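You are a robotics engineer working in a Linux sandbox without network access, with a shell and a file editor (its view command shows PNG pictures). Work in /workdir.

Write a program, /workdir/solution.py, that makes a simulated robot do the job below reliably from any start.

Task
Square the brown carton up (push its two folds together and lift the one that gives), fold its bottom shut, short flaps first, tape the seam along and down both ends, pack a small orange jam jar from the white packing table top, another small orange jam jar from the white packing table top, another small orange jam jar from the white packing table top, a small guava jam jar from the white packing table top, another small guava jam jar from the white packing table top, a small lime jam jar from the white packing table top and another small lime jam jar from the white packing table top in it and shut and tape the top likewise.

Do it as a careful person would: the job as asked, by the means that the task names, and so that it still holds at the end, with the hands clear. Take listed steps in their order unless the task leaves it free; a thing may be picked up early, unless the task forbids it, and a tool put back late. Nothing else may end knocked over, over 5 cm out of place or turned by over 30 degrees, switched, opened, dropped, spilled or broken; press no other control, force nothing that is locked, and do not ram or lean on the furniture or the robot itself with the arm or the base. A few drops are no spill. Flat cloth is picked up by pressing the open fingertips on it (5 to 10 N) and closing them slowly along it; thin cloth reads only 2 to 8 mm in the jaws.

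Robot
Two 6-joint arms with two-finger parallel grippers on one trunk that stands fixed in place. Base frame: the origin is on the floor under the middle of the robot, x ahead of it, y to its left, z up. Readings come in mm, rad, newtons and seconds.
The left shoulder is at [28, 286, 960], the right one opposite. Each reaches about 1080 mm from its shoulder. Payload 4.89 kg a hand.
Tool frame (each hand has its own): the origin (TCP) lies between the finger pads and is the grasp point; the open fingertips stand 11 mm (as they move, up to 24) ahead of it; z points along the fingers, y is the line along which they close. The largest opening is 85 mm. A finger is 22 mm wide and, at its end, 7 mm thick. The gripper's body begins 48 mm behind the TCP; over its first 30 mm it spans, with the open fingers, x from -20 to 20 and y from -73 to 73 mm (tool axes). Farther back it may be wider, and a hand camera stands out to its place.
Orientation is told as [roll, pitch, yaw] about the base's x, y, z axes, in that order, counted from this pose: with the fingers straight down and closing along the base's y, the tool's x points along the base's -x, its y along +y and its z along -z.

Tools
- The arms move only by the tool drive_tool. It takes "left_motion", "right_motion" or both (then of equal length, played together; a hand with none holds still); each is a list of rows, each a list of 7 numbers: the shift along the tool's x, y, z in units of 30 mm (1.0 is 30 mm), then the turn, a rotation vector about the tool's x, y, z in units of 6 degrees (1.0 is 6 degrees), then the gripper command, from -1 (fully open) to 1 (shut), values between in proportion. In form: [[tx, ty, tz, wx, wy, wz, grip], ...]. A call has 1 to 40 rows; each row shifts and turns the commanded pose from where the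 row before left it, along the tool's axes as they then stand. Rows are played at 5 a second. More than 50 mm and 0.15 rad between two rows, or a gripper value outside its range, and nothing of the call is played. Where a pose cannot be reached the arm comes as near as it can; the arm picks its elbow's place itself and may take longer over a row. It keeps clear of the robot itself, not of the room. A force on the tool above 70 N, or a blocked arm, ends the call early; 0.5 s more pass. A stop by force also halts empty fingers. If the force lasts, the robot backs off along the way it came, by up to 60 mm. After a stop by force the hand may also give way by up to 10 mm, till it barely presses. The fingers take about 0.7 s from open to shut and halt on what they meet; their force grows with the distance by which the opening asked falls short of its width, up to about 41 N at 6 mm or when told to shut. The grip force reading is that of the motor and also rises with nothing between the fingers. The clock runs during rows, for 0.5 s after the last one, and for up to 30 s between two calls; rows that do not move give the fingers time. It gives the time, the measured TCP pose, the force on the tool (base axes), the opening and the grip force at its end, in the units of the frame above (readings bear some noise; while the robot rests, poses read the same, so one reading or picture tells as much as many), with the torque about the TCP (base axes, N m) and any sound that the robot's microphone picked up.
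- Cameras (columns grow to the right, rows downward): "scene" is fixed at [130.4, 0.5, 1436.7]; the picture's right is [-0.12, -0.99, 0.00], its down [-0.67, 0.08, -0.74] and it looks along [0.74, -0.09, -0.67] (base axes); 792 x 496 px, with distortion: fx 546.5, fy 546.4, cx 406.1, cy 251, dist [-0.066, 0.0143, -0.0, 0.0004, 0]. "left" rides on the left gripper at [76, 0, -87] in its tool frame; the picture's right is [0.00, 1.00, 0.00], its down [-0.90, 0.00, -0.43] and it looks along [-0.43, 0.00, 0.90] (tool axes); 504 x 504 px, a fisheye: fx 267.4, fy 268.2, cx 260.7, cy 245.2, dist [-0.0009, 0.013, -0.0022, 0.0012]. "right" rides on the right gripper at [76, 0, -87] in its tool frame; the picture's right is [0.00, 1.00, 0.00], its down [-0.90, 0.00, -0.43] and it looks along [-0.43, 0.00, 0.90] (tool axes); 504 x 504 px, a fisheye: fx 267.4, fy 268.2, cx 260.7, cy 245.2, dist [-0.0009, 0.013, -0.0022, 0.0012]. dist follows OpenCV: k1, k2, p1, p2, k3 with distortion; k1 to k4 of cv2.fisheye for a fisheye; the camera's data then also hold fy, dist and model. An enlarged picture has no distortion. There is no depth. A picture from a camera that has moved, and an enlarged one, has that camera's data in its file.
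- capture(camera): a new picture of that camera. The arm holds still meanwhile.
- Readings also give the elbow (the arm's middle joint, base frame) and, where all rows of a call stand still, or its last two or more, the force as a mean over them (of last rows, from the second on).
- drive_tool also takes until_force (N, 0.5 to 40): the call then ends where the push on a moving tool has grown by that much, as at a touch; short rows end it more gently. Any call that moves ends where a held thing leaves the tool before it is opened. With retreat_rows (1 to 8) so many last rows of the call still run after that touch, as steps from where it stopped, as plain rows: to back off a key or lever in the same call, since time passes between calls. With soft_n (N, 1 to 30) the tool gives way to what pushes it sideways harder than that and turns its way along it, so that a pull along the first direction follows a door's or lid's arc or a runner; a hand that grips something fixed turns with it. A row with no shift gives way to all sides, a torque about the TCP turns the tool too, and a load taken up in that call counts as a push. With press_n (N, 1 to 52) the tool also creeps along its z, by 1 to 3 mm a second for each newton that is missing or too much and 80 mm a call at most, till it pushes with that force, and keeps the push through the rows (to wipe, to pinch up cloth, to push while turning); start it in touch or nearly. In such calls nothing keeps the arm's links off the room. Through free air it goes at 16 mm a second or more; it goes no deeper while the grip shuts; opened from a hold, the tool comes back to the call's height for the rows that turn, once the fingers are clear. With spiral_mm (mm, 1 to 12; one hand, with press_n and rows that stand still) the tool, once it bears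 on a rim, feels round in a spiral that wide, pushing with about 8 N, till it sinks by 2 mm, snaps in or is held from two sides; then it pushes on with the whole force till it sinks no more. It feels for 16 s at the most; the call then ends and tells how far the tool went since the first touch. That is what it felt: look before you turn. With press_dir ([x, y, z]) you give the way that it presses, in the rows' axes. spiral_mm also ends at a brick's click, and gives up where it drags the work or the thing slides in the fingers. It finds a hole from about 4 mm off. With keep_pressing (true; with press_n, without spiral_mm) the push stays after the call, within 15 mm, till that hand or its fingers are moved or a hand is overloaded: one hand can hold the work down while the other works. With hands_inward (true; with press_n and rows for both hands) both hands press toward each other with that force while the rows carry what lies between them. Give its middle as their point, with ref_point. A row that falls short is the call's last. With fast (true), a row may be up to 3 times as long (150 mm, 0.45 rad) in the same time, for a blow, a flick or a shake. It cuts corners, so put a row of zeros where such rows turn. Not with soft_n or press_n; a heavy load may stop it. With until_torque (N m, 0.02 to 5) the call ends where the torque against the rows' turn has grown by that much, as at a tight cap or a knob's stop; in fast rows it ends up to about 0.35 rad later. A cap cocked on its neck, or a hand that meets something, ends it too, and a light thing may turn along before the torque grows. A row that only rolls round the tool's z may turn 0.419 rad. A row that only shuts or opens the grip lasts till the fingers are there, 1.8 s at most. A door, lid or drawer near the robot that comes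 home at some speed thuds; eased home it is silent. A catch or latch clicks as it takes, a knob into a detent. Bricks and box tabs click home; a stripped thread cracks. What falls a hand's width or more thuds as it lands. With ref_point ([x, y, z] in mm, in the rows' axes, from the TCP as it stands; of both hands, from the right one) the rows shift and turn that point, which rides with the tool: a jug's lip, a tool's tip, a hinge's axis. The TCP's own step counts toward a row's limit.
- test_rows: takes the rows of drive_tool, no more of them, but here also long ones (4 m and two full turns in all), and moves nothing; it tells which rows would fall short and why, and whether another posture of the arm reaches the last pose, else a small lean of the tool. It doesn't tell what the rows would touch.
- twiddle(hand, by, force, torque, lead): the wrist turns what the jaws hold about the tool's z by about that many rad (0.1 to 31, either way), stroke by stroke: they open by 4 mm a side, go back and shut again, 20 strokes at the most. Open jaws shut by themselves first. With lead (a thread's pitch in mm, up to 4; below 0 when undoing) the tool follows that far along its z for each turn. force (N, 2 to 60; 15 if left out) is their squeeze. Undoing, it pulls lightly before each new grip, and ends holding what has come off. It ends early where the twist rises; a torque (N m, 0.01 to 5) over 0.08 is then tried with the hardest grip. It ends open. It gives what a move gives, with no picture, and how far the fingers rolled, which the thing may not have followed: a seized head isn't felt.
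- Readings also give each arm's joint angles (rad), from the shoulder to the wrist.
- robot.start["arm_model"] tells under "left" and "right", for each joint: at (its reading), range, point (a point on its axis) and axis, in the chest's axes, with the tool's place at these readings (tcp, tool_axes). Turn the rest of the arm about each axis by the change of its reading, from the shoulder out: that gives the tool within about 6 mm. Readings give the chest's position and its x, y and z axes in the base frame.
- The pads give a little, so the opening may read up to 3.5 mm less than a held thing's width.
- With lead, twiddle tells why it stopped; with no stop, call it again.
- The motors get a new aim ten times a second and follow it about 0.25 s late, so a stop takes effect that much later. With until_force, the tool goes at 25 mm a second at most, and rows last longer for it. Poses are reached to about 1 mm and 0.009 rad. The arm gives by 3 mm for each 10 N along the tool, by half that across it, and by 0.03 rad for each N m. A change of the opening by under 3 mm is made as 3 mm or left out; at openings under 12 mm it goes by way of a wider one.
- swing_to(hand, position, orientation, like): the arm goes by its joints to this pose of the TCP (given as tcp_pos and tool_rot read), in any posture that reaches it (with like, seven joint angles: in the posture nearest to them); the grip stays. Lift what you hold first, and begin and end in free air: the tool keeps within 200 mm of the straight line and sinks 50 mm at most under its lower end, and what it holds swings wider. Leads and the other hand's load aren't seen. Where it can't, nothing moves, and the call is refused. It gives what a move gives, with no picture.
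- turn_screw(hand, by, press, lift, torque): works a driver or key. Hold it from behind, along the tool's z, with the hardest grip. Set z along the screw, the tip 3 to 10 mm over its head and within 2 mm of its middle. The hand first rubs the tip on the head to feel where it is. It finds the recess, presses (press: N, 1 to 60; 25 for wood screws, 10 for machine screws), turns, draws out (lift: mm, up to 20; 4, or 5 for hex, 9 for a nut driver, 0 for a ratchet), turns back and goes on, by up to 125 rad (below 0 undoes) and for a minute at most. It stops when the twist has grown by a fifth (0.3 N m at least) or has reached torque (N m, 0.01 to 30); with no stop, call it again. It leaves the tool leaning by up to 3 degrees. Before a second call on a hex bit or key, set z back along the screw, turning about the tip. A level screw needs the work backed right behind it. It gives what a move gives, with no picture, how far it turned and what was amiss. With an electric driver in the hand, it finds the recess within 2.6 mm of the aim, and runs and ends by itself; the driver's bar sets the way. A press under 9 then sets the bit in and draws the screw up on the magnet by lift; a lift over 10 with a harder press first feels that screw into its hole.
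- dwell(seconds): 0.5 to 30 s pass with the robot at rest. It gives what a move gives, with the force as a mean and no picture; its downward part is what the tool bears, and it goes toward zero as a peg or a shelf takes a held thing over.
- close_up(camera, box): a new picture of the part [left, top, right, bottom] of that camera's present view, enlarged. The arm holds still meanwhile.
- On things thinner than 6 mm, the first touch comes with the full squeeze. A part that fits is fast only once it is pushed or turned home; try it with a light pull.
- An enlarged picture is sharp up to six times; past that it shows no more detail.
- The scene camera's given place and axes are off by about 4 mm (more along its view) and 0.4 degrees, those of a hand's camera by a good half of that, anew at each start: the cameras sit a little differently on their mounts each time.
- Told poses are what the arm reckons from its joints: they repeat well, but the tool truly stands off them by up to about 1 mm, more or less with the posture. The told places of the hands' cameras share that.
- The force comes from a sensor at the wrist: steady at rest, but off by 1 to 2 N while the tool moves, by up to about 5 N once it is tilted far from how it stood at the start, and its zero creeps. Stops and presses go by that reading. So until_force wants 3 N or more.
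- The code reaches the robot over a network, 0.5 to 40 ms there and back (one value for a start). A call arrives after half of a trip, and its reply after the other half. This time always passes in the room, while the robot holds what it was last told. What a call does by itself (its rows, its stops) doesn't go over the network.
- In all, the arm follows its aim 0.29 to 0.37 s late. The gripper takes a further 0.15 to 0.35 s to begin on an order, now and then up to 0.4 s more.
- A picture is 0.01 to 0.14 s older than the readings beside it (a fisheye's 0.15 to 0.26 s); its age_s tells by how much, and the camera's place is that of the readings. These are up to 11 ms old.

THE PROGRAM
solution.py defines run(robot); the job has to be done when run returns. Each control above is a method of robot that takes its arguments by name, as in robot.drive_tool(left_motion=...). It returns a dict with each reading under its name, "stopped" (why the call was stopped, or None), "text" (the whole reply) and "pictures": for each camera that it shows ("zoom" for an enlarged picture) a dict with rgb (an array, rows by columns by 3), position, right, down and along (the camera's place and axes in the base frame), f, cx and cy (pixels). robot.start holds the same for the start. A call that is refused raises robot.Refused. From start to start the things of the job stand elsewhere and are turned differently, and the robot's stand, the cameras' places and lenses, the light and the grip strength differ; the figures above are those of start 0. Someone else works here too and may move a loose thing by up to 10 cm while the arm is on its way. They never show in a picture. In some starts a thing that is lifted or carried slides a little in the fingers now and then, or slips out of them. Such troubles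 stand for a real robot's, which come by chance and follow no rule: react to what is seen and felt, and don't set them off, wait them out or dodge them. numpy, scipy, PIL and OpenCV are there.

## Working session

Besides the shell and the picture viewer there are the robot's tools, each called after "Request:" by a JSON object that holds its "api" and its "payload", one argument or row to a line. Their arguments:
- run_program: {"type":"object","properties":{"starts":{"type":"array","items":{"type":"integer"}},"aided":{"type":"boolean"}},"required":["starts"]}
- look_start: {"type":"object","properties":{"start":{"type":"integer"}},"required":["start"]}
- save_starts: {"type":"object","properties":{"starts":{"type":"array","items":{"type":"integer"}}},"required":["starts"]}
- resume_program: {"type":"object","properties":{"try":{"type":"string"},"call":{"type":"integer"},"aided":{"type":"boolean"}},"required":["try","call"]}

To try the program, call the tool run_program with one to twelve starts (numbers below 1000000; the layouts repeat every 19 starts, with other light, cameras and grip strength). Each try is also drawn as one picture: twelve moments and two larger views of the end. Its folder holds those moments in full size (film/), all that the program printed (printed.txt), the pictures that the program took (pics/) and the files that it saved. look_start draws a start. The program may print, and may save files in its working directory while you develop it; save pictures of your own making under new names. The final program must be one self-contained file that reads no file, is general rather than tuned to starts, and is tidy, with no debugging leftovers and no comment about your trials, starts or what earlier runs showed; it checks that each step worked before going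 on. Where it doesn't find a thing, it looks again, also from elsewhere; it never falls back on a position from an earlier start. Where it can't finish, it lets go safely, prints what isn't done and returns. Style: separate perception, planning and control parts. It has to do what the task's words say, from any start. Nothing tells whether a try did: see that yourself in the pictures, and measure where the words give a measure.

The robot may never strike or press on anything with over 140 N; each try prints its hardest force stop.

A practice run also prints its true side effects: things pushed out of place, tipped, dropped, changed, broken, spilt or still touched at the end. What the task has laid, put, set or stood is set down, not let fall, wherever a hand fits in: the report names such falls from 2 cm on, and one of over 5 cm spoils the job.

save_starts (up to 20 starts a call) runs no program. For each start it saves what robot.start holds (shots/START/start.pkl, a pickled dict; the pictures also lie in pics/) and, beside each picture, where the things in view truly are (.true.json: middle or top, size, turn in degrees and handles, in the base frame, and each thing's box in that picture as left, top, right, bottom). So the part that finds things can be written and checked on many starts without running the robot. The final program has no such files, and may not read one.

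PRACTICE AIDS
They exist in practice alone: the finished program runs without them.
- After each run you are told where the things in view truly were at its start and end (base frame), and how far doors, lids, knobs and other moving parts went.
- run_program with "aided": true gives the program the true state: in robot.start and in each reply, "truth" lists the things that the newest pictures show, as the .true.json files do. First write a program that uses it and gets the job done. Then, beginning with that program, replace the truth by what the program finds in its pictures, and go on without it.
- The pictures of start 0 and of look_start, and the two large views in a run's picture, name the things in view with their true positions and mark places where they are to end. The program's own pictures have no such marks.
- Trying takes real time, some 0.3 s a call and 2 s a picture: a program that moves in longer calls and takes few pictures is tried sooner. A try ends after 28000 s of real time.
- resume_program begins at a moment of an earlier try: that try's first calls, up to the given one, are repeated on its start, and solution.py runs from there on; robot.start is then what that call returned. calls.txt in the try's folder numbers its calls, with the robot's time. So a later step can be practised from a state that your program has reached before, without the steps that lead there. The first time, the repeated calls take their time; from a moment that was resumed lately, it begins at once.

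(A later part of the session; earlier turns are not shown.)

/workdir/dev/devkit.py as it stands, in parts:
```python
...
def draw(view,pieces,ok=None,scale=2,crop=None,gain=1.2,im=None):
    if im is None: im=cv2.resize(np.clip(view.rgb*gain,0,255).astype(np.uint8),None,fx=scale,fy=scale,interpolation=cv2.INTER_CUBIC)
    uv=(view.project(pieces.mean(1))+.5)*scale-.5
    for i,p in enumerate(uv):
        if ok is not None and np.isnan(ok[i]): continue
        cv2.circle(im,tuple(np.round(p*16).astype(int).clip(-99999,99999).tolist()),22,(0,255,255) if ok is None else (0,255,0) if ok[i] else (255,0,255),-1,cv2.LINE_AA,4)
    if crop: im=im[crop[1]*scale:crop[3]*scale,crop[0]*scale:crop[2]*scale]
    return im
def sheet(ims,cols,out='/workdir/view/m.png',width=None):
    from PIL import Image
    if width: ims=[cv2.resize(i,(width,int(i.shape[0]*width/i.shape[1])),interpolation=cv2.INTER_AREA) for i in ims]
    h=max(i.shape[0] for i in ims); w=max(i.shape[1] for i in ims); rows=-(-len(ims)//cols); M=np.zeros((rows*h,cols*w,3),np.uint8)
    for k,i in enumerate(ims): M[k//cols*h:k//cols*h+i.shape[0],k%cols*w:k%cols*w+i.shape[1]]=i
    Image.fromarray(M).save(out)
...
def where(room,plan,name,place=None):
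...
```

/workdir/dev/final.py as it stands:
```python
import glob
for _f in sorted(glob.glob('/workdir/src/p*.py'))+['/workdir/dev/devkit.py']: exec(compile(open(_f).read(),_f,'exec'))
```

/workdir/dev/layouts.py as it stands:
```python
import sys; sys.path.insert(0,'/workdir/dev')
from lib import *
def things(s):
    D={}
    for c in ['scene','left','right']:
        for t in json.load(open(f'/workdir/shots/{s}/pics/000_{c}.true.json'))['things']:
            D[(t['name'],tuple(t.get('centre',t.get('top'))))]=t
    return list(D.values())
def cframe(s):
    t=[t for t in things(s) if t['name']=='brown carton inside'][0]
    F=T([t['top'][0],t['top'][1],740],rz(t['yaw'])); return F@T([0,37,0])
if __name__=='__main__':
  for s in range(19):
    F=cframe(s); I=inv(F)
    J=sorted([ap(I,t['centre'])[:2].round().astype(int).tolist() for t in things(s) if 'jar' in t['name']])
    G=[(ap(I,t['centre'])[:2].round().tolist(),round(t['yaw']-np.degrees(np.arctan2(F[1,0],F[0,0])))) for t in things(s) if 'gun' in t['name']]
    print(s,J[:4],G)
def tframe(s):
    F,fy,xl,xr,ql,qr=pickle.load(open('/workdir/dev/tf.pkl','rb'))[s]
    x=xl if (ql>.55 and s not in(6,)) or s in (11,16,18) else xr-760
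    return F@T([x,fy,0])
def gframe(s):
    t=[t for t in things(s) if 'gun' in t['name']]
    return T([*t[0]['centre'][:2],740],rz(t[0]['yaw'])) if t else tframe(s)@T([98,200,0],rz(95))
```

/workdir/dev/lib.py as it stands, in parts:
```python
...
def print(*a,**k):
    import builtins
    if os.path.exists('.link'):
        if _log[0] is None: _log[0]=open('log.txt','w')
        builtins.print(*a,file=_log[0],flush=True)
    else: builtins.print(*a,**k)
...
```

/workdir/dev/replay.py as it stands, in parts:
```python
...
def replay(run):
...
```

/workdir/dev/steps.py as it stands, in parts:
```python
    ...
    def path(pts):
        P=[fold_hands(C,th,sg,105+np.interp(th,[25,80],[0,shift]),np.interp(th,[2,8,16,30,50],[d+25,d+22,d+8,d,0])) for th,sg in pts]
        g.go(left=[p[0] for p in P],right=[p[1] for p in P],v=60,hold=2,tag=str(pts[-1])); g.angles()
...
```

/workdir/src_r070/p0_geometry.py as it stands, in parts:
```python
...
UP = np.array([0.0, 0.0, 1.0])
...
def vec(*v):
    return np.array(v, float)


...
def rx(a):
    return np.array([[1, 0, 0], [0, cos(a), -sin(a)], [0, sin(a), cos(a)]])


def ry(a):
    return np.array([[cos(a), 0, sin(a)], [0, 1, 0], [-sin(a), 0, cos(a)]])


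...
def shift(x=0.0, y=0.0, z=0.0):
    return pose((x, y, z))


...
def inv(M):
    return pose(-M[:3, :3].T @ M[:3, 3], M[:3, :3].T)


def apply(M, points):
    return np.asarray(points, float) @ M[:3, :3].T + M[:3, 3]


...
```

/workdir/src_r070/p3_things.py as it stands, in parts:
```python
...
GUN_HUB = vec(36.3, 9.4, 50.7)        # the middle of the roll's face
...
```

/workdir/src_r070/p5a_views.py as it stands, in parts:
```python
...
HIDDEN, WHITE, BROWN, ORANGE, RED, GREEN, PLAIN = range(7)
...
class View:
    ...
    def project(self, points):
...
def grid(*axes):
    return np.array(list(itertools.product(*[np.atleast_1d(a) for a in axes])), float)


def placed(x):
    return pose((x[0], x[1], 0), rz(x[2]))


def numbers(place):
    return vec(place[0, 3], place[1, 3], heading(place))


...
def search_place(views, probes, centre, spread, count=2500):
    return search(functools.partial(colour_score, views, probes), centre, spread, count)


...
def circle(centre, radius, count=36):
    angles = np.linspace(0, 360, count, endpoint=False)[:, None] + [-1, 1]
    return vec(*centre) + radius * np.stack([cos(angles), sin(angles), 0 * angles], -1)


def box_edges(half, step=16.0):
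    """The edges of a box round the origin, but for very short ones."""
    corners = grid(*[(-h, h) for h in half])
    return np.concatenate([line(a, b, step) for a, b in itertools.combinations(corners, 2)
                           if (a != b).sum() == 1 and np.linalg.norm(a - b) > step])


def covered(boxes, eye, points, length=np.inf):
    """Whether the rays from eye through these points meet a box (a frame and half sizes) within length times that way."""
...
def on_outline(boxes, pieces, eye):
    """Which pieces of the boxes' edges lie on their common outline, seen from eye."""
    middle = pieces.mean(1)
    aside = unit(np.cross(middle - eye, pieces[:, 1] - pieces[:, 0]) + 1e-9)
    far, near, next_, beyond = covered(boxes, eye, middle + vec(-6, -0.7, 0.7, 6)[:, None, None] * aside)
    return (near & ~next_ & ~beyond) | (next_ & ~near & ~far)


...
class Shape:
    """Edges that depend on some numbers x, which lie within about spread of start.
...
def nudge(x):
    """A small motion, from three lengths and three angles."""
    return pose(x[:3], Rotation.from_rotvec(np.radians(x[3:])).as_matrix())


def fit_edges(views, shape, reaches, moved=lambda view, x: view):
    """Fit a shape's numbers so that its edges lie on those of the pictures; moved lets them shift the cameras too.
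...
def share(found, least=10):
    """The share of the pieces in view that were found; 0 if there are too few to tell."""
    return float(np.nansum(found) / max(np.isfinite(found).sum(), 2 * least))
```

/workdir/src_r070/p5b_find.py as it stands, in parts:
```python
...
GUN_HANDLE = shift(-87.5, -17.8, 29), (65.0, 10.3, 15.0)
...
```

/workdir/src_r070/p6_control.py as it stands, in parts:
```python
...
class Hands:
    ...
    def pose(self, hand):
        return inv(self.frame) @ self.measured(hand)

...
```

```bash
cd /workdir && cat dev/devkit.py | head -220; sed -n 135,147p solution.py; sed -n 242,383p solution.py
```

```text
"""dev helpers on top of the final parts (exec'd after them)"""
import sys,os,pickle,glob,json,builtins
sys.path.insert(0,'/workdir/dev')
import layouts as LY, lib as LIB
np.set_printoptions(precision=1,suppress=True,linewidth=200)
log=LIB.print
def rundir(r): return f'/workdir/runs/{r}' if type(r)==str else glob.glob(f'/workdir/runs/{r:03d}_*')[0]
def truth_room(s):
    R=[d for d in sorted(glob.glob(f'/workdir/runs/*_start{s}/steps.pkl')) if d.split('/')[3]>'047']; st=None
    if R: H=pickle.load(open(R[-1],'rb')); st=H[min(H)]
    F=st['hands'][2] if st else LY.tframe(s); I=inv(F); room=Room(I@shift(0,0,960)); T=LY.things(s)
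    L=[t for t in T if t['name']=='carton leaflet']
    c=apply(I,L[0]['centre']) if L else vec(430,450,0)
    jars={}
    for t in T:
        if 'jar' in t['name']: jars[tuple(t['centre'])]=(t['name'].split()[1],apply(I,t['centre'])*(1,1,0))
    jars=list(jars.values()); gun=I@LY.gframe(s); flat=I@LY.cframe(s)
    room.leaflet=st['things']['leaflet'] if st else shift(c[0],c[1]-96)
    room.solids=dict(table=table_solids(),around=surroundings(),leaflet=leaflet_solids(room.leaflet),gun=gun_solids(gun),jars=jar_solids([p for _,p in jars]))
    return F,room,gun,flat,jars
def why(room,plan,place=None,others=None):
    """which check binds"""
    out={}; J={}
    for h,P in plan.frames.items():
        q,b=room.arms[h].joints(P if place is None else place@P); J[h]=q; out[h[0]+' reach']=-b.max()-5
        e,r=room.arms[h].capsules(q,plan.gaps[h],plan.held.get(h,())); A=room.arms[h]
        out[h[0]+' self']=A.own_margin(q,e,r).min()
        lim=np.minimum(q-A.LIMITS[:,0],A.LIMITS[:,1]-q).min(0); out[h[0]+f' lim{lim.argmin()+1}']=250*(lim.min()-.04)-.01; out[h[0]+' q5']=250*(q[:,4].min()-.25)-.01
        if np.abs(np.diff(q,axis=0)).max(initial=0)>2: out[h[0]+' jump']=-500
        S=room.solids
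        for n in S:
            room.solids={n:S[n]}; out[h[0]+' '+n]=room.margins({h:q},plan.gaps,plan.held,plan.touch).min()+.01
        room.solids=S
    if len(J)==2:
        S=room.solids; room.solids={}; out['pair']=room.margins(J,plan.gaps,plan.held).min()+.02; room.solids=S
    k=min(out,key=out.get); return f'{k} {out[k]:.0f}'
class Dev(Hands):
    def __init__(s,robot,n=0):
        Hands.__init__(s,robot); s.n=n; s.truth=robot.start.get('truth'); s.tag=''; s.hist={}; s.mem={}
    def call(s,c,**k):
        r=Hands.call(s,c,**k); s.n+=1
        if 'truth' in r: s.truth=r['truth']
        return r
    def say(s):
        r=s.reply
        log(f"[{s.n}] t={r['time']:.0f} {s.tag}",*[f"{h[0].upper()} p{s.pose(h)[:3,3]} f{s.force(h)} g{s.gap(h):.1f}" for h in HANDS],*[LIB.short(l) for l in r['text'].split('\n') if not l.startswith(('time','chest','left_','right_','left joints','right joints'))]); s.tag=''
        s.hist[s.n]=(dict(s.command),dict(s.opening),s.frame,dict(s.mem)); pickle.dump(s.hist,open('state2.pkl','wb'))
    def drive(s,*a,**k):
        try: return Hands.drive(s,*a,**k)
        finally: s.say()
    def grip(s,*a,**k): Hands.grip(s,*a,**k); s.tag='grip'; s.say()
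    def play(s,plan,*names):
        t=False
        for name,paths,pace in plan.strokes[1:]:
            if name in names or not names: s.tag=name; t=s.move(paths,**pace)
        return t
    def resume(s,run,n):
        H=pickle.load(open(glob.glob(f'/workdir/runs/{run:03d}_*')[0]+'/state2.pkl','rb')); s.hist={k:v for k,v in H.items() if k<=n}
        c,o,s.frame,m=s.hist[max(s.hist)]; s.command,s.opening,s.mem=dict(c),dict(o),dict(m); s.n=n
    def zoom(s,start,p,rad):
        c=pickle.load(open(f'/workdir/shots/{start}/start.pkl','rb'))['pictures']['scene']; pb=apply(s.frame,p); uv=LIB.project(c,pb); k=rad*c['f']/np.linalg.norm(pb-c['position']); kx=k*1.6
        s.call('close_up',camera='scene',box=[int(max(0,uv[0]-kx)),int(max(0,uv[1]-k)),int(min(792,uv[0]+kx)),int(min(496,uv[1]+k))]); s.angles()
    F=property(lambda s:s.frame); body=LIB.Rig.body; angles=LIB.Rig.angles; show=LIB.Rig.show
    def thing(s,name): return [t for t in s.truth if t['name']==name]
    def place(s):
        t=s.thing('brown carton')[0]; c=apply(inv(s.frame),t['centre']); return c,t['yaw']-heading(s.frame),t['tilt']
    def end(s): s.call('close_up',camera='left',box=[240,470,270,500])
def draw(view,pieces,ok=None,scale=2,crop=None,gain=1.2,im=None):
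    if im is None: im=cv2.resize(np.clip(view.rgb*gain,0,255).astype(np.uint8),None,fx=scale,fy=scale,interpolation=cv2.INTER_CUBIC)
    uv=(view.project(pieces.mean(1))+.5)*scale-.5
    for i,p in enumerate(uv):
        if ok is not None and np.isnan(ok[i]): continue
        cv2.circle(im,tuple(np.round(p*16).astype(int).clip(-99999,99999).tolist()),22,(0,255,255) if ok is None else (0,255,0) if ok[i] else (255,0,255),-1,cv2.LINE_AA,4)
    if crop: im=im[crop[1]*scale:crop[3]*scale,crop[0]*scale:crop[2]*scale]
    return im
def sheet(ims,cols,out='/workdir/view/m.png',width=None):
    from PIL import Image
    if width: ims=[cv2.resize(i,(width,int(i.shape[0]*width/i.shape[1])),interpolation=cv2.INTER_AREA) for i in ims]
    h=max(i.shape[0] for i in ims); w=max(i.shape[1] for i in ims); rows=-(-len(ims)//cols); M=np.zeros((rows*h,cols*w,3),np.uint8)
    for k,i in enumerate(ims): M[k//cols*h:k//cols*h+i.shape[0],k%cols*w:k%cols*w+i.shape[1]]=i
    Image.fromarray(M).save(out)
# ---- full-job development: logs errors against the truth, saves views and step states
import time as _time
class DevScene(Scene):
    def view(s,camera,picture=None):
        v=Scene.view(s,camera); g=s.hands
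        for t in g.truth or []: s.T[t['name'] if 'jar' not in t['name'] else (t['name'],tuple(t['centre']))]=t
        p=picture or g.last['pictures'][camera]; k=len(glob.glob('v_*.npz'))+s.first
        v.id=k; np.savez_compressed(f'v_{k:03d}.npz',meta=np.array(dict(cam=camera,call=g.n,frame=g.frame,white=s.whites[camera],mount=s.mounts[camera],p={a:b for a,b in p.items() if a!='rgb'},truth=g.truth,carton=s.carton and dataclasses.asdict(s.carton),gun=s.gun,jars=s.jars,leaflet=s.leaflet,tools={h:g.pose(h) for h in HANDS}),object),rgb=p['rgb'],hidden=v.kinds==HIDDEN)
        return v
    def see_carton(s,views,guesses,loose,least):
        c,sure=find_carton(views,guesses,loose); expected=guesses[0]
        if sure>=least: s.update(carton=c)
        pickle.dump((dataclasses.asdict(expected),loose,[v.id for v in views],s.T),open(f'c_{views[-1].id:03d}.pkl','wb'))
        log(f'   carton v{views[-1].id} q{sure:.2f}',numbers(c.place),'moved',numbers(inv(expected.place)@c.place),f'c{c.corner:.1f}',vec(*c.upper),'|',carton_error(c,s.T,s.hands.frame)); s.T={}
        return sure>=least
    def see_loose_jar(s,view,near,reach):
        f=Scene.see_loose_jar(s,view,near,reach); log(f'   loose v{view.id}',None if f is None else (f[:3,3],f[:3,2])); return f
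    def survey(s,views,loose):
        d=Scene.survey(s,views,loose); I=inv(s.hands.frame)
        log('   survey',d,'frame',s.hands.frame[:3,3],f'{heading(s.hands.frame):.1f}','leaflet',numbers(s.leaflet),'flat',numbers(s.carton.place),carton_error(s.carton,s.T,s.hands.frame),'gun',s.gun_error())
        return d
    def calibrate(s,views,doubts):
        r=Scene.calibrate(s,views,doubts); log('   mounts',*[f'{c} {M[:3,3]} {np.round(np.degrees(rotvec(M[:3,:3]))*100)}' for c,M in s.mounts.items()]); return r
    def carton_stayed(s,views):
        c,sure=fit_carton(views,s.carton,(1,2,2,2,2)); r=Scene.carton_stayed(s,views); log(f'   stayed v{views[-1].id} {r} q{sure:.2f} d{apart(c.place,s.carton.place):.1f}'); return r
    def find_table(s,views):
        f,sure=find_table(views); log(f'   table q{sure:.2f}',numbers(s.hands.frame@f))
        if sure>=SURE: s.reframe(f,views)
        return sure>=SURE
    def gun_error(s):
        t=s.T.get('red tape gun'); return t and numbers(inv(pose(t['centre'],rz(t['yaw'])))@s.hands.frame@s.gun)
    def see_gun(s,views,*a):
        r=Scene.see_gun(s,views,*a); log(f'   gun v{views[-1].id}',r,*([] if s.gun is None else [numbers(s.gun),'err',s.gun_error()])); return r
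    def see_jars(s,views):
        n=len(s.jars); old=[p for _,p in s.jars]; seen=Scene.see_jars(s,views); J=[(t['name'].split()[1],apply(inv(s.hands.frame),t['centre'])) for t in s.hands.truth or [] if 'jar' in t['name']]+[(t['name'].split()[1],apply(inv(s.hands.frame),t['centre'])) for k,t in s.T.items() if type(k)==tuple]
        e=[min([np.linalg.norm((p-q)[:2]) for kk,q in J if kk==k],default=-1) for k,p in seen]
        if len(s.jars)!=n or max(e,default=0)>4 or len(views)==1 and s.verbose: log(f'   jars v{views[-1].id} {n}->{len(s.jars)} seen',' '.join(f'{k[0]}{x:.0f}' for (k,_),x in zip(seen,e)))
        return seen
def carton_error(c,T,frame):
    W={k:apply(inv(c.middle),apply(inv(frame),T[n]['centre'])) for k,n in dict(f='brown carton',b='brown carton back wall',l='brown carton left wall',r='brown carton right wall').items() if n in T}
    M=[apply(inv(c.middle),f[:3,3]) for f,_ in c.panels()[::3]]; E=[min((m-w for m in M),key=np.linalg.norm) for w in W.values()]
    A=' '.join(f"{''.join(w[0] for w in n.split()[2:])}={t['now']:.0f}" for n,t in sorted((n,t) for n,t in T.items() if 'now' in t) if min(abs(t['now']),abs(t['now']-90))>1.5)
    return f'err {np.mean(E,0) if E else None} max {max(map(np.linalg.norm,E),default=0):.1f} {A}'
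class DevHands(Dev):
    moved=HANDS; faults=[]
    def play(s,plan,*names):
        def fault(k,h,poses):
            s.faults.remove(k); log('FAULT',k); s.move({h:poses},speed=60); s.grip({h:64},3); s.drop(h)
        if names==('lift',) and 'right' in s.held and 'lie' in s.faults: fault('lie','right',[shift(z=15)@s.aim('right'),shift(z=15)@s.aim('right')@turn(ry(-50))])
        if names==('lift',) and 'left' in s.held and 'gun' in s.faults: fault('gun','left',[shift(z=22)@s.aim('left')@turn(rz(12))])
        if names==('turn','set') and 'flap' in s.faults: fault('flap','left',[p['left'] for n,p,_ in plan.strokes if n=='turn'][0][:3])
        return Dev.play(s,plan,*names)
    def call(s,c,**k):
        s.last=Dev.call(s,c,**k)
        if c=='test_rows' and 'short' in s.last['text']: log('   TEST',s.last['text'][:200])
        if c=='drive_tool': s.moved=[h for h in HANDS if h+'_motion' in k]
        return s.last
    def say(s):
        r=s.reply; extra=[LIB.short(l) for l in r['text'].split('\n') if not l.startswith(('time','chest','left_','right_')) and 'joints allow' not in l]
        I=lambda v:','.join(f'{x:.0f}' for x in v)
        line=f"[{s.n}] {s.tag} "+' '.join(f"{h[0].upper()} {I(s.pose(h)[:3,3])} f{I(s.force(h))} g{s.gap(h):.0f}" for h in HANDS if h in s.moved or np.linalg.norm(s.force(h))>7)+' '+' '.join(extra); s.tag=''
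        log(line)
class DevJob(Job):
    def __init__(s,robot,resume=None,faults=''):
        Job.__init__(s,DevHands(robot)); s.faults=s.hands.faults=faults.split(','); s.done=0; s.states={}; s.holder=None
        s.scene.__class__=DevScene; s.scene.T={}; s.scene.first=0; s.scene.verbose=True
        choose=s.mover.choose
        def logged(plans,what,busy=False):
            p=choose(plans,what,busy); log('   plan',what,why(s.room,p)); return p
        s.mover.choose=logged
        if resume:
            H=pickle.load(open(rundir(resume[0])+'/steps.pkl','rb')); s.states={k:v for k,v in H.items() if k<=resume[1]}; st=H[resume[1]]; g=s.hands
            g.n=resume[1]; g.command,g.opening,g.frame=st['hands']; s.room.place_robot(g.chest()); s.scene.whites=st['whites']; s.scene.mounts=st.get('mounts',s.scene.mounts); s.done=st['done']-('more' not in st and st['done']>=5); s.scene.first=st['first']
            s.scene.update(**{**st['things'],'carton':Carton(**st['things']['carton'])}); s.site=s.scene.carton.place; s.__dict__.update(st.get('more',{}))
    def report(s,e):
        import traceback
        log('RETRY',str(e)[:110],[f'{f.name}:{f.lineno}' for f in traceback.extract_tb(e.__traceback__)[1:] if 'src' in f.filename][:4]); s.scene.view('scene')
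    def misplace(s,fault,name,step):
        if fault not in s.faults: return step(s)
        s.faults.remove(fault); real=getattr(s.layout,name); got=[]
        def off(*a): p,m=real(*a); got.append(p); return (shift(-45,15)@p@turn(rz(8)) if fault!='askew' else shift(14,-14)@p@turn(rz(-4))),m
        setattr(s.layout,name,off)
        try: step(s)
        finally: setattr(s.layout,name,real)
        s.site=got[0]; log('FAULT',fault)
    def stand(s): s.misplace('askew' if 'askew' in s.faults else 'site','bottom_place',Job.stand)
    def feel_flap(s,hand,least):
        if least==4 and 'jam' in s.faults: s.faults.remove('jam'); log('FAULT jam'); raise Trouble('injected')
        Job.feel_flap(s,hand,least)
    def turn_over(s): s.misplace('site2','top_place',Job.turn_over)
    def close(s):
        if 'wall' in s.faults:
            s.faults.remove('wall'); s.gun_home=s.scene.gun; c=s.scene.carton.place; s.find_gun()
            s.drag_gun(c@pose((20,OUTSIDE[1]+42.5+5,0))); log('FAULT wall')
        return Job.close(s)
    def lay_tape(s,*a):
        if 'hold' in s.faults: s.faults.remove('hold'); log('FAULT hold'); raise Trouble('injected')
        r=Job.lay_tape(s,*a); log('   sounded',r)
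        if 'strip' in s.faults: s.faults.remove('strip'); return False
        return r
    def measure_gun(s):
        g=s.grip; r=Job.measure_gun(s); d=inv(g)@s.grip; log('   gun in hand',r,d[:3,3],np.degrees(rotvec(d[:3,:3]))); return r
    def save(s):
        g,c=s.hands,s.scene
        s.states[g.n]=dict(hands=(dict(g.command),dict(g.opening),g.frame),whites=c.whites,mounts=c.mounts,done=s.done,first=c.first+len(glob.glob('v_*.npz')),more=dict(gun_home=s.gun_home,site=s.site),things=dict(leaflet=c.leaflet,gun=c.gun,jars=list(c.jars),carton=dataclasses.asdict(c.carton)))
        pickle.dump(s.states,open('steps.pkl','wb'))
    def go(s,until=99):
        import traceback
        try:
            for name,step in s.steps()[s.done:until]:
                log(f'== {s.done} {name} @call {s.hands.n} t={s.hands.reply["time"]:.0f}'); s.persist(step); s.done+=1; s.save()
            log(f'== END {s.done} @call {s.hands.n}')
        except Trouble as e: log('TROUBLE',str(e)[:150],[f'{f.name}:{f.lineno}' for f in traceback.extract_tb(e.__traceback__)[1:] if 'src' in f.filename]); s.scene.view('scene')
        except Exception: log('CRASH',traceback.format_exc()[-900:])
        s.hands.end()
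def load_view(run,k,frame=None):
    Z=np.load(rundir(run)+f'/v_{k:03d}.npz',allow_pickle=True); m=Z['meta'].item()
    v=View(m['cam'],{**m['p'],'rgb':Z['rgb']},m['frame'] if frame is None else frame,m['white']).changed(mount=m.get('mount',np.eye(4))); v.kinds[Z['hidden']]=HIDDEN; v.meta=m; v.id=k; return v

def run_views(d,calibrated=True):
    """all views of a run folder in its last frame, with its last mounts"""
    H=pickle.load(open(d+'/steps.pkl','rb')); st=H[max(H)]; V=[]
    for f in sorted(glob.glob(d+'/v_*.npz')):
        Z=np.load(f,allow_pickle=True); m=Z['meta'].item(); v=View(m['cam'],{**m['p'],'rgb':Z['rgb']},st['hands'][2],m['white'])
        if calibrated and 'mounts' in st: v=v.changed(mount=st['mounts'][m['cam']])
        v.kinds[Z['hidden']]=HIDDEN; v.meta=m; v.id=int(f[-7:-4]); V.append(v)
    return V,st
CAPS=['b0','b1','upper','elb','cap','fore','w1','w2','w3','knuck','cam','box','f1','f2','h0','h1','h2']
def where(room,plan,name,place=None):
    out=[]; names=[plan.strokes[0][0]]+[n for n,p,_ in plan.strokes[1:] for _ in range(max(map(len,p.values())))]
    for h,P in plan.frames.items():
        A=room.arms[h]; q,b=A.joints(P if place is None else place@P); e,r=A.capsules(q,plan.gaps[h],plan.held.get(h,())); r=r+room.padding(r)
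        pts=e[:,:,:1]+room.ALONG*(e[:,:,1:]-e[:,:,:1])
        for i,s in enumerate(room.solids[name]):
            d=(s.distance(pts).min(-1)-r)[:,4:]; k=np.unravel_index(d.argmin(),d.shape); out.append((d.min(),f'{h[0]} {name}{i} {names[k[0]]}:{k[0]} {CAPS[k[1]+4]} {d.min():.0f}'))
    return min(out)[1]

_fj,_st,_fl=find_jar_in_hand,shows_tape,fit_lid
def find_jar_in_hand(view,tool,grip):
class Solid:
    """A convex obstacle, bounded by planes."""

    def __init__(self, frame, low, high, cuts=()):
        planes = [(-np.eye(3)[i], -low[i]) for i in range(3)] + [(np.eye(3)[i], high[i]) for i in range(3)]
        planes += [(unit(n), unit(n) @ p) for n, p in cuts]
        self.normals = np.array([frame[:3, :3] @ n for n, _ in planes])
        self.offsets = np.array([d for _, d in planes]) + self.normals @ frame[:3, 3]

    def distance(self, points):
        d = points @ self.normals.T - self.offsets
        return np.maximum(d.max(-1), np.linalg.norm(np.maximum(d[..., :6], 0), axis=-1))

class Plan:
    """Named strokes of one hand or both; its first stroke is a start in free air."""

    def __init__(self, gaps, touch=(), held=None, **notes):
        self.gaps, self.touch, self.held, self.notes, self.strokes = gaps, touch, held or {}, notes, []

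    def add(self, name, paths, **pace):
        self.strokes.append((name, {h: np.reshape(p, (-1, 4, 4)) for h, p in paths.items()}, pace))
        return self

    @property
    def start(self):
        return {h: p[0] for h, p in self.strokes[0][1].items()}

    def beside(self, other):
        """This plan played together with a plan of the same strokes for the other hand."""
        plan = Plan({**self.gaps, **other.gaps}, self.touch, **self.notes)
        plan.strokes = [(name, {**a, **b}, pace) for (name, a, pace), (_, b, _) in zip(self.strokes, other.strokes)]
        return plan

    def until(self, name):
        """This plan without what comes after the strokes of that name."""
        plan = Plan(self.gaps, self.touch, self.held, **self.notes)
        plan.strokes = self.strokes[:1 + max(i for i, stroke in enumerate(self.strokes) if stroke[0] == name)]
        return plan

    def frames(self):
        """The poses of the hands at every waypoint."""
        rows = {h: [p] for h, p in self.start.items()}
        for _, paths, _ in self.strokes[1:]:
            for i in range(max(map(len, paths.values()))):
                for h, row in rows.items():
                    row.append(paths[h][min(i, len(paths[h]) - 1)] if h in paths else row[-1])
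        return {h: np.array(row) for h, row in rows.items()}


class Room:
    """What the arms have to keep clear of; margins are mm beyond the least clearance."""

    AMPLE = 15.0
    ALONG = np.linspace(0, 1, 7)[:, None]
    FIRST_HAND, FIRST_FINGER = 8, 12
    LINK_PAD, HAND_PAD = 12.0, 8.0

    def __init__(self, chest):
        self.solids = {}
        self.place_robot(chest)

    def place_robot(self, chest):
        self.chest, self.arms = chest, {h: Arm(h, chest) for h in HANDS}

    def margins(self, joints, gaps, held, touch=(), others=None):
        """Margin at every row of joint angles; hands and what they hold may meet the solids in touch.

        With 'hand' in touch, the hands may come close. others gives the joint angles and opening of a hand that stands still."""
        found, shapes = [], []
        for h, q in joints.items():
            ends, radii = self.shape(h, q, gaps[h], held)
            found.append(self.arms[h].own_margin(q, ends, radii - self.padding(radii)))
            shapes.append((ends, radii))
            points = ends[:, :, :1] + self.ALONG * (ends[:, :, 1:] - ends[:, :, :1])
            for name, solids in self.solids.items():
                last = None if name not in touch else self.FIRST_FINGER if name == 'table' else self.FIRST_HAND
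                parts = slice(Arm.FIRST_MOVING, last)
                found += [(solid.distance(points[:, parts]).min(-1) - radii[parts]).min(-1) for solid in solids]
        shapes += [self.shape(h, q[None], gap, held) for h, (q, gap) in (others or {}).items() if h not in joints]
        if len(shapes) == 2:
            found.append(self.spacing(*shapes, 'hand' in touch))
        return np.min(found, 0)

    def padding(self, radii):
        return np.where(np.arange(len(radii)) < self.FIRST_HAND, self.LINK_PAD, self.HAND_PAD)

    def shape(self, hand, q, gap, held):
        ends, radii = self.arms[hand].capsules(q, gap, held.get(hand, ()))
        return ends, radii + self.padding(radii)

    def spacing(self, first, second, close=False):
        """The margin between the shapes of the two arms; with close, they may come nearer, the hands within a few mm."""
        (a, ra), (b, rb) = first, second
        gaps = segment_gap(a[:, :, None, 0], a[:, :, None, 1], b[:, None, :, 0], b[:, None, :, 1]) - ra[:, None] - rb
        if close:
            hands = 6 * (gaps[:, self.FIRST_HAND:, self.FIRST_HAND:] + 2 * self.HAND_PAD)
            gaps += self.LINK_PAD
            gaps[:, self.FIRST_HAND:, self.FIRST_HAND:] = hands
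        return gaps.min((1, 2))

    def without(self, *names):
        room = copy.copy(self)
        room.solids = {name: solids for name, solids in self.solids.items() if name not in names}
        return room

    def including(self, **solids):
        room = copy.copy(self)
        room.solids = {**self.solids, **solids}
        return room

    def clearance(self, points, thing='carton'):
        """The margin of a set of points of a thing, or of each of several, from the other things on and round the table."""
        solids = itertools.chain(*self.without('table', thing).solids.values())
        return np.min([solid.distance(points).min(-1) for solid in solids], 0) - 5

    def margin(self, plan, place=None, others=None):
        """The least margin of a plan, moved to place if that is given."""
        joints, least = {}, np.inf
        for h, poses in plan.frames.items():
            joints[h], beyond = self.arms[h].joints(poses if place is None else place @ poses)
            least = min(least, -beyond.max() - 5)
            if np.abs(np.diff(joints[h], axis=0)).max(initial=0) > 2.0:
                return -500.0
        return least if least < -20 else min(least, self.margins(joints, plan.gaps, plan.held, plan.touch, others).min())

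    def best(self, plans, place=None, others=None):
        """The first plan with ample margin, else the one with the most; and that margin."""
        choice, most = None, -np.inf
        for plan in plans:
            margin = self.margin(plan, place, others)
            if margin > most:
                choice, most = plan, margin
            if most >= self.AMPLE:
                break
        return choice, min(most, self.AMPLE)

    def resting(self, plan, place=np.eye(4)):
        """The joint angles and openings with which a plan leaves its hands."""
        return {h: (self.arms[h].joints(place @ poses[-1:])[0][0], plan.gaps[h]) for h, poses in plan.frames.items()}

    def parking(self, plan, place=np.eye(4)):
        """Joint angles at which the hand that has no part in this plan is well out of its way, and the margin between the arms."""
        ((working, poses),) = plan.frames.items()
        poses = place @ np.vstack([poses, [shift(z=120) @ poses[0]]])
        swept = self.shape(working, self.arms[working].joints(poses)[0], plan.gaps[working], plan.held)
        choice, most = None, -np.inf
        for q in Arm.PARKINGS:
            margin = self.spacing(swept, self.shape(OTHER[working], q[None], 85, {})).min()
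            if margin > most + 1:
                choice, most = q, margin
            if most >= 40:
                break
        return choice, most
```

```bash
cd /workdir && export OMP_NUM_THREADS=1 OPENBLAS_NUM_THREADS=1; cat > dev/t_edge.py <<'E'
import sys; sys.path.insert(0,'/workdir/dev')
from replay import *
R=replay('070_start104'); print('home',numbers(R.gun))
ks=[482,484,486,495]; V=[R.v(k) for k in ks]
EDGE=pose((0,29,45),ry(-6.7)@rx(90))
probes=[(apply(EDGE,circle((36.3,9.4,29),45,12)[:5,0]),{ORANGE:0.7,BROWN:0.4,WHITE:-1,RED:-1}),(apply(EDGE,grid(np.linspace(-145,-40,8),-12,(22,36))),{RED:1,WHITE:-.5,BROWN:-.5})]
x=search_place(V,probes,numbers(R.gun),(160,160,180),5000); print(x)
pieces=np.concatenate([circle(GUN_HUB+1.8*UP,52.5,48),circle(GUN_HUB-46*UP,52.5,48),apply(GUN_HANDLE[0],box_edges(GUN_HANDLE[1],5))])
ims=[]
for v in V:
    P=apply(placed(x)@EDGE,pieces); c=v.project(P.mean(1)).mean(0).astype(int)
    ims.append(draw(v,P,scale=3,crop=(max(c[0]-110,0),max(c[1]-110,0),max(c[0]-110,0)+220,max(c[1]-110,0)+220)))
sheet(ims,2)
E
rm -f view/m.png; python dev/t_edge.py
```

```text
home [100.5 213.3  93.6]
[152.  186.4 105.6]
```

View /workdir/view/m.png

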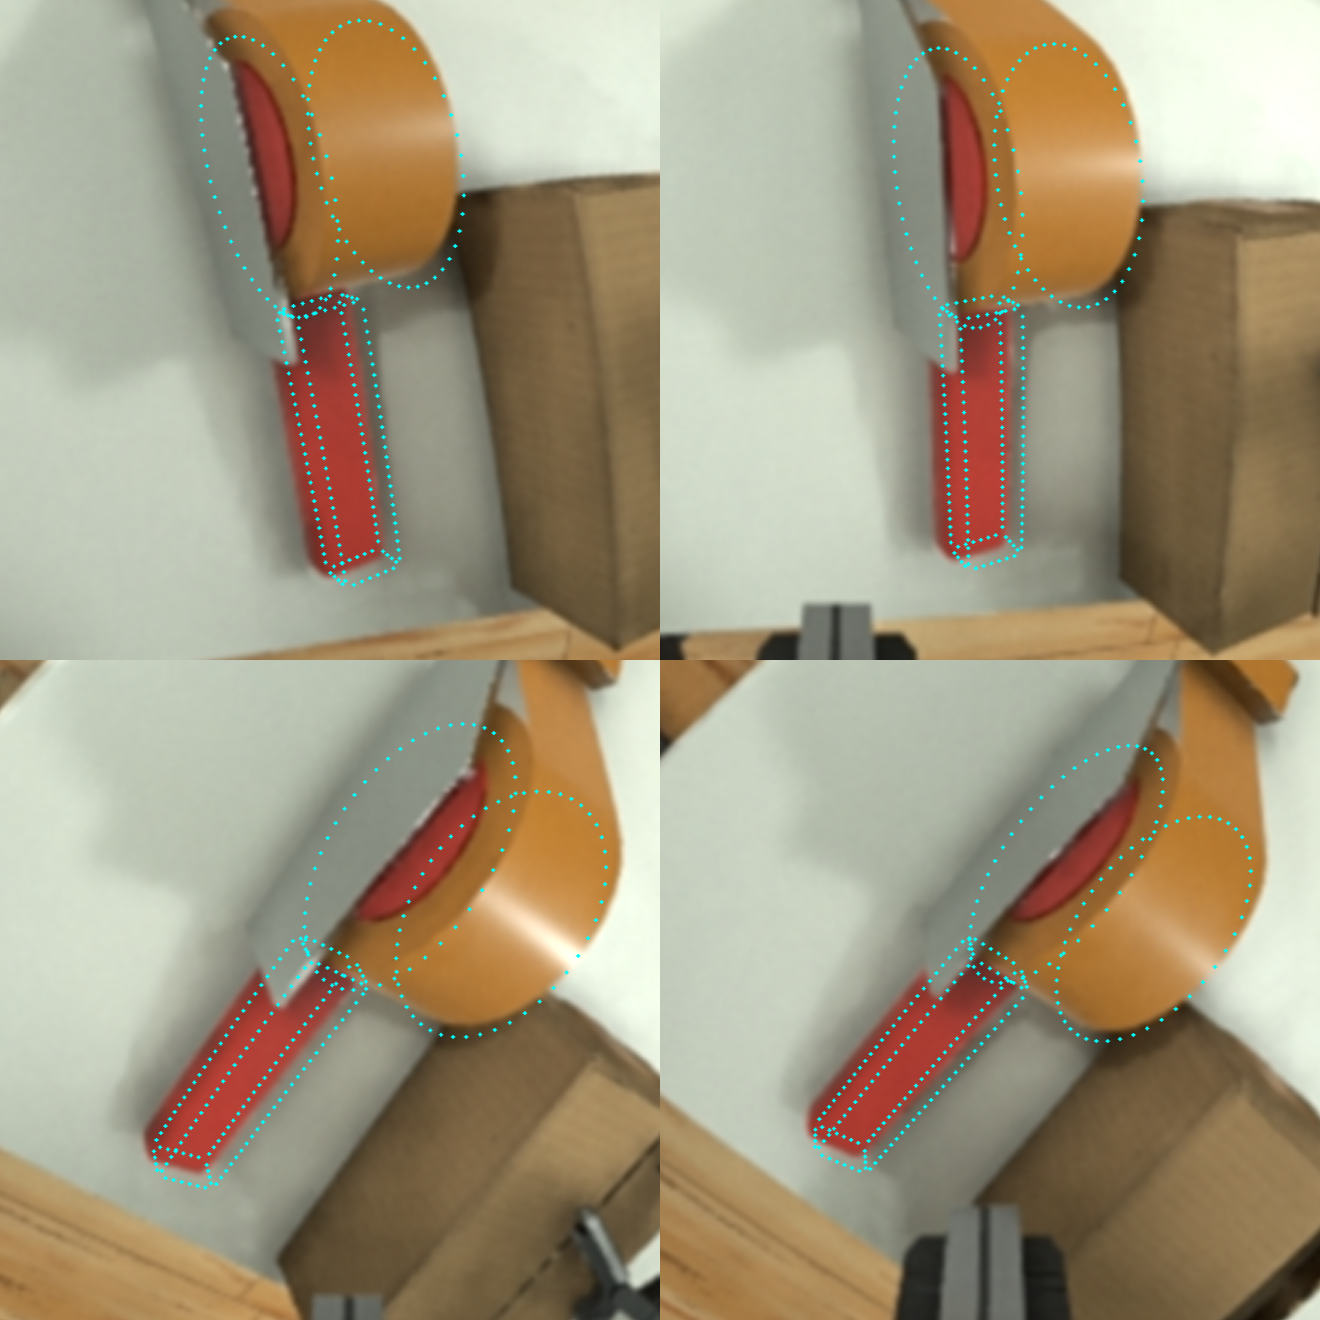

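```bash
cd /workdir && export OMP_NUM_THREADS=1 OPENBLAS_NUM_THREADS=1; cat > dev/t_edge2.py <<'E'
import sys; sys.path.insert(0,'/workdir/dev')
from replay import *
R=replay('070_start104')
ks=[482,484,486,495,497,499]; V=[R.v(k) for k in ks]
EDGE=pose((0,29,45),ry(-6.7)@rx(90)); G=placed((152,186.4,105.6))@EDGE
PLATE=shift(52,-25,1.5),(98,38,1.5)
def shape(G,z2):
    rims=np.concatenate([circle(GUN_HUB+h*UP,r,48) for h,r in ((1.8,52.5),(z2,52.5),(0,36.7),(z2,36.7))]); pieces=np.concatenate([rims,apply(GUN_HANDLE[0],box_edges(GUN_HANDLE[1],5))])
    def shown(x,eye):
        eye=apply(inv(G@nudge(x)),eye); m=rims.mean(1); out=m-GUN_HUB*(1,1,0); face=(eye[2]-m[:,2])*(m[:,2]-29)>0; side=((eye-m)*out)[:,:2].sum(1)>0
        outer=np.linalg.norm(out[:,:2],axis=1)>45
        return np.r_[np.where(outer,face^side,face),on_outline([GUN_HANDLE],pieces[len(rims):],eye)]&~covered([PLATE],eye,pieces.mean(1),1.0)
    return Shape(np.zeros(6),vec(8,8,8,4,4,4),lambda x:apply(G@nudge(x),pieces),shown)
for z2 in (-43,-45,-47):
    sh=shape(G,z2); x,f=fit_edges(V,sh,(10,5,2.5,2)); M=G@nudge(x); P=placed(numbers(M)); print(z2,x,share(f,25),(inv(P)@M)[:3,3],Rotation.from_matrix((inv(P)@M)[:3,:3]).as_euler('xyz',True),numbers(M))
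ims=[]; sh=shape(G,-45); x,f=fit_edges(V,sh,(10,5,2.5,2))
for v,ok in list(zip(V,f))[:4]:
    P=sh.pieces(x); c=v.project(P.mean(1)).mean(0).astype(int)
    ims.append(draw(v,P,ok,scale=2,crop=(max(c[0]-120,0),max(c[1]-140,0),max(c[0]-120,0)+240,max(c[1]-140,0)+280)))
sheet(ims,4)
E
rm -f view/m.png; python dev/t_edge2.py
```

```text
-43 [ 5.3  0.  -4.5  0.  -1.   1.4] 0.6867816091954023 [ 0.   0.  45.6] [90.1 -8.1 -0. ] [118.3 182.4 104.6]
-45 [ 7.2 -0.7 -4.1 -0.9 -1.6  0.7] 0.7532656023222061 [ 0.   0.  45.2] [89.3 -7.4  0. ] [118.2 184.5 104. ]
-47 [ 8.2  0.9 -3.6 -0.5 -1.9  1. ] 0.8695652173913043 [ 0.   0.  46.9] [89.7 -7.7  0. ] [118.4 185.4 103.7]
```

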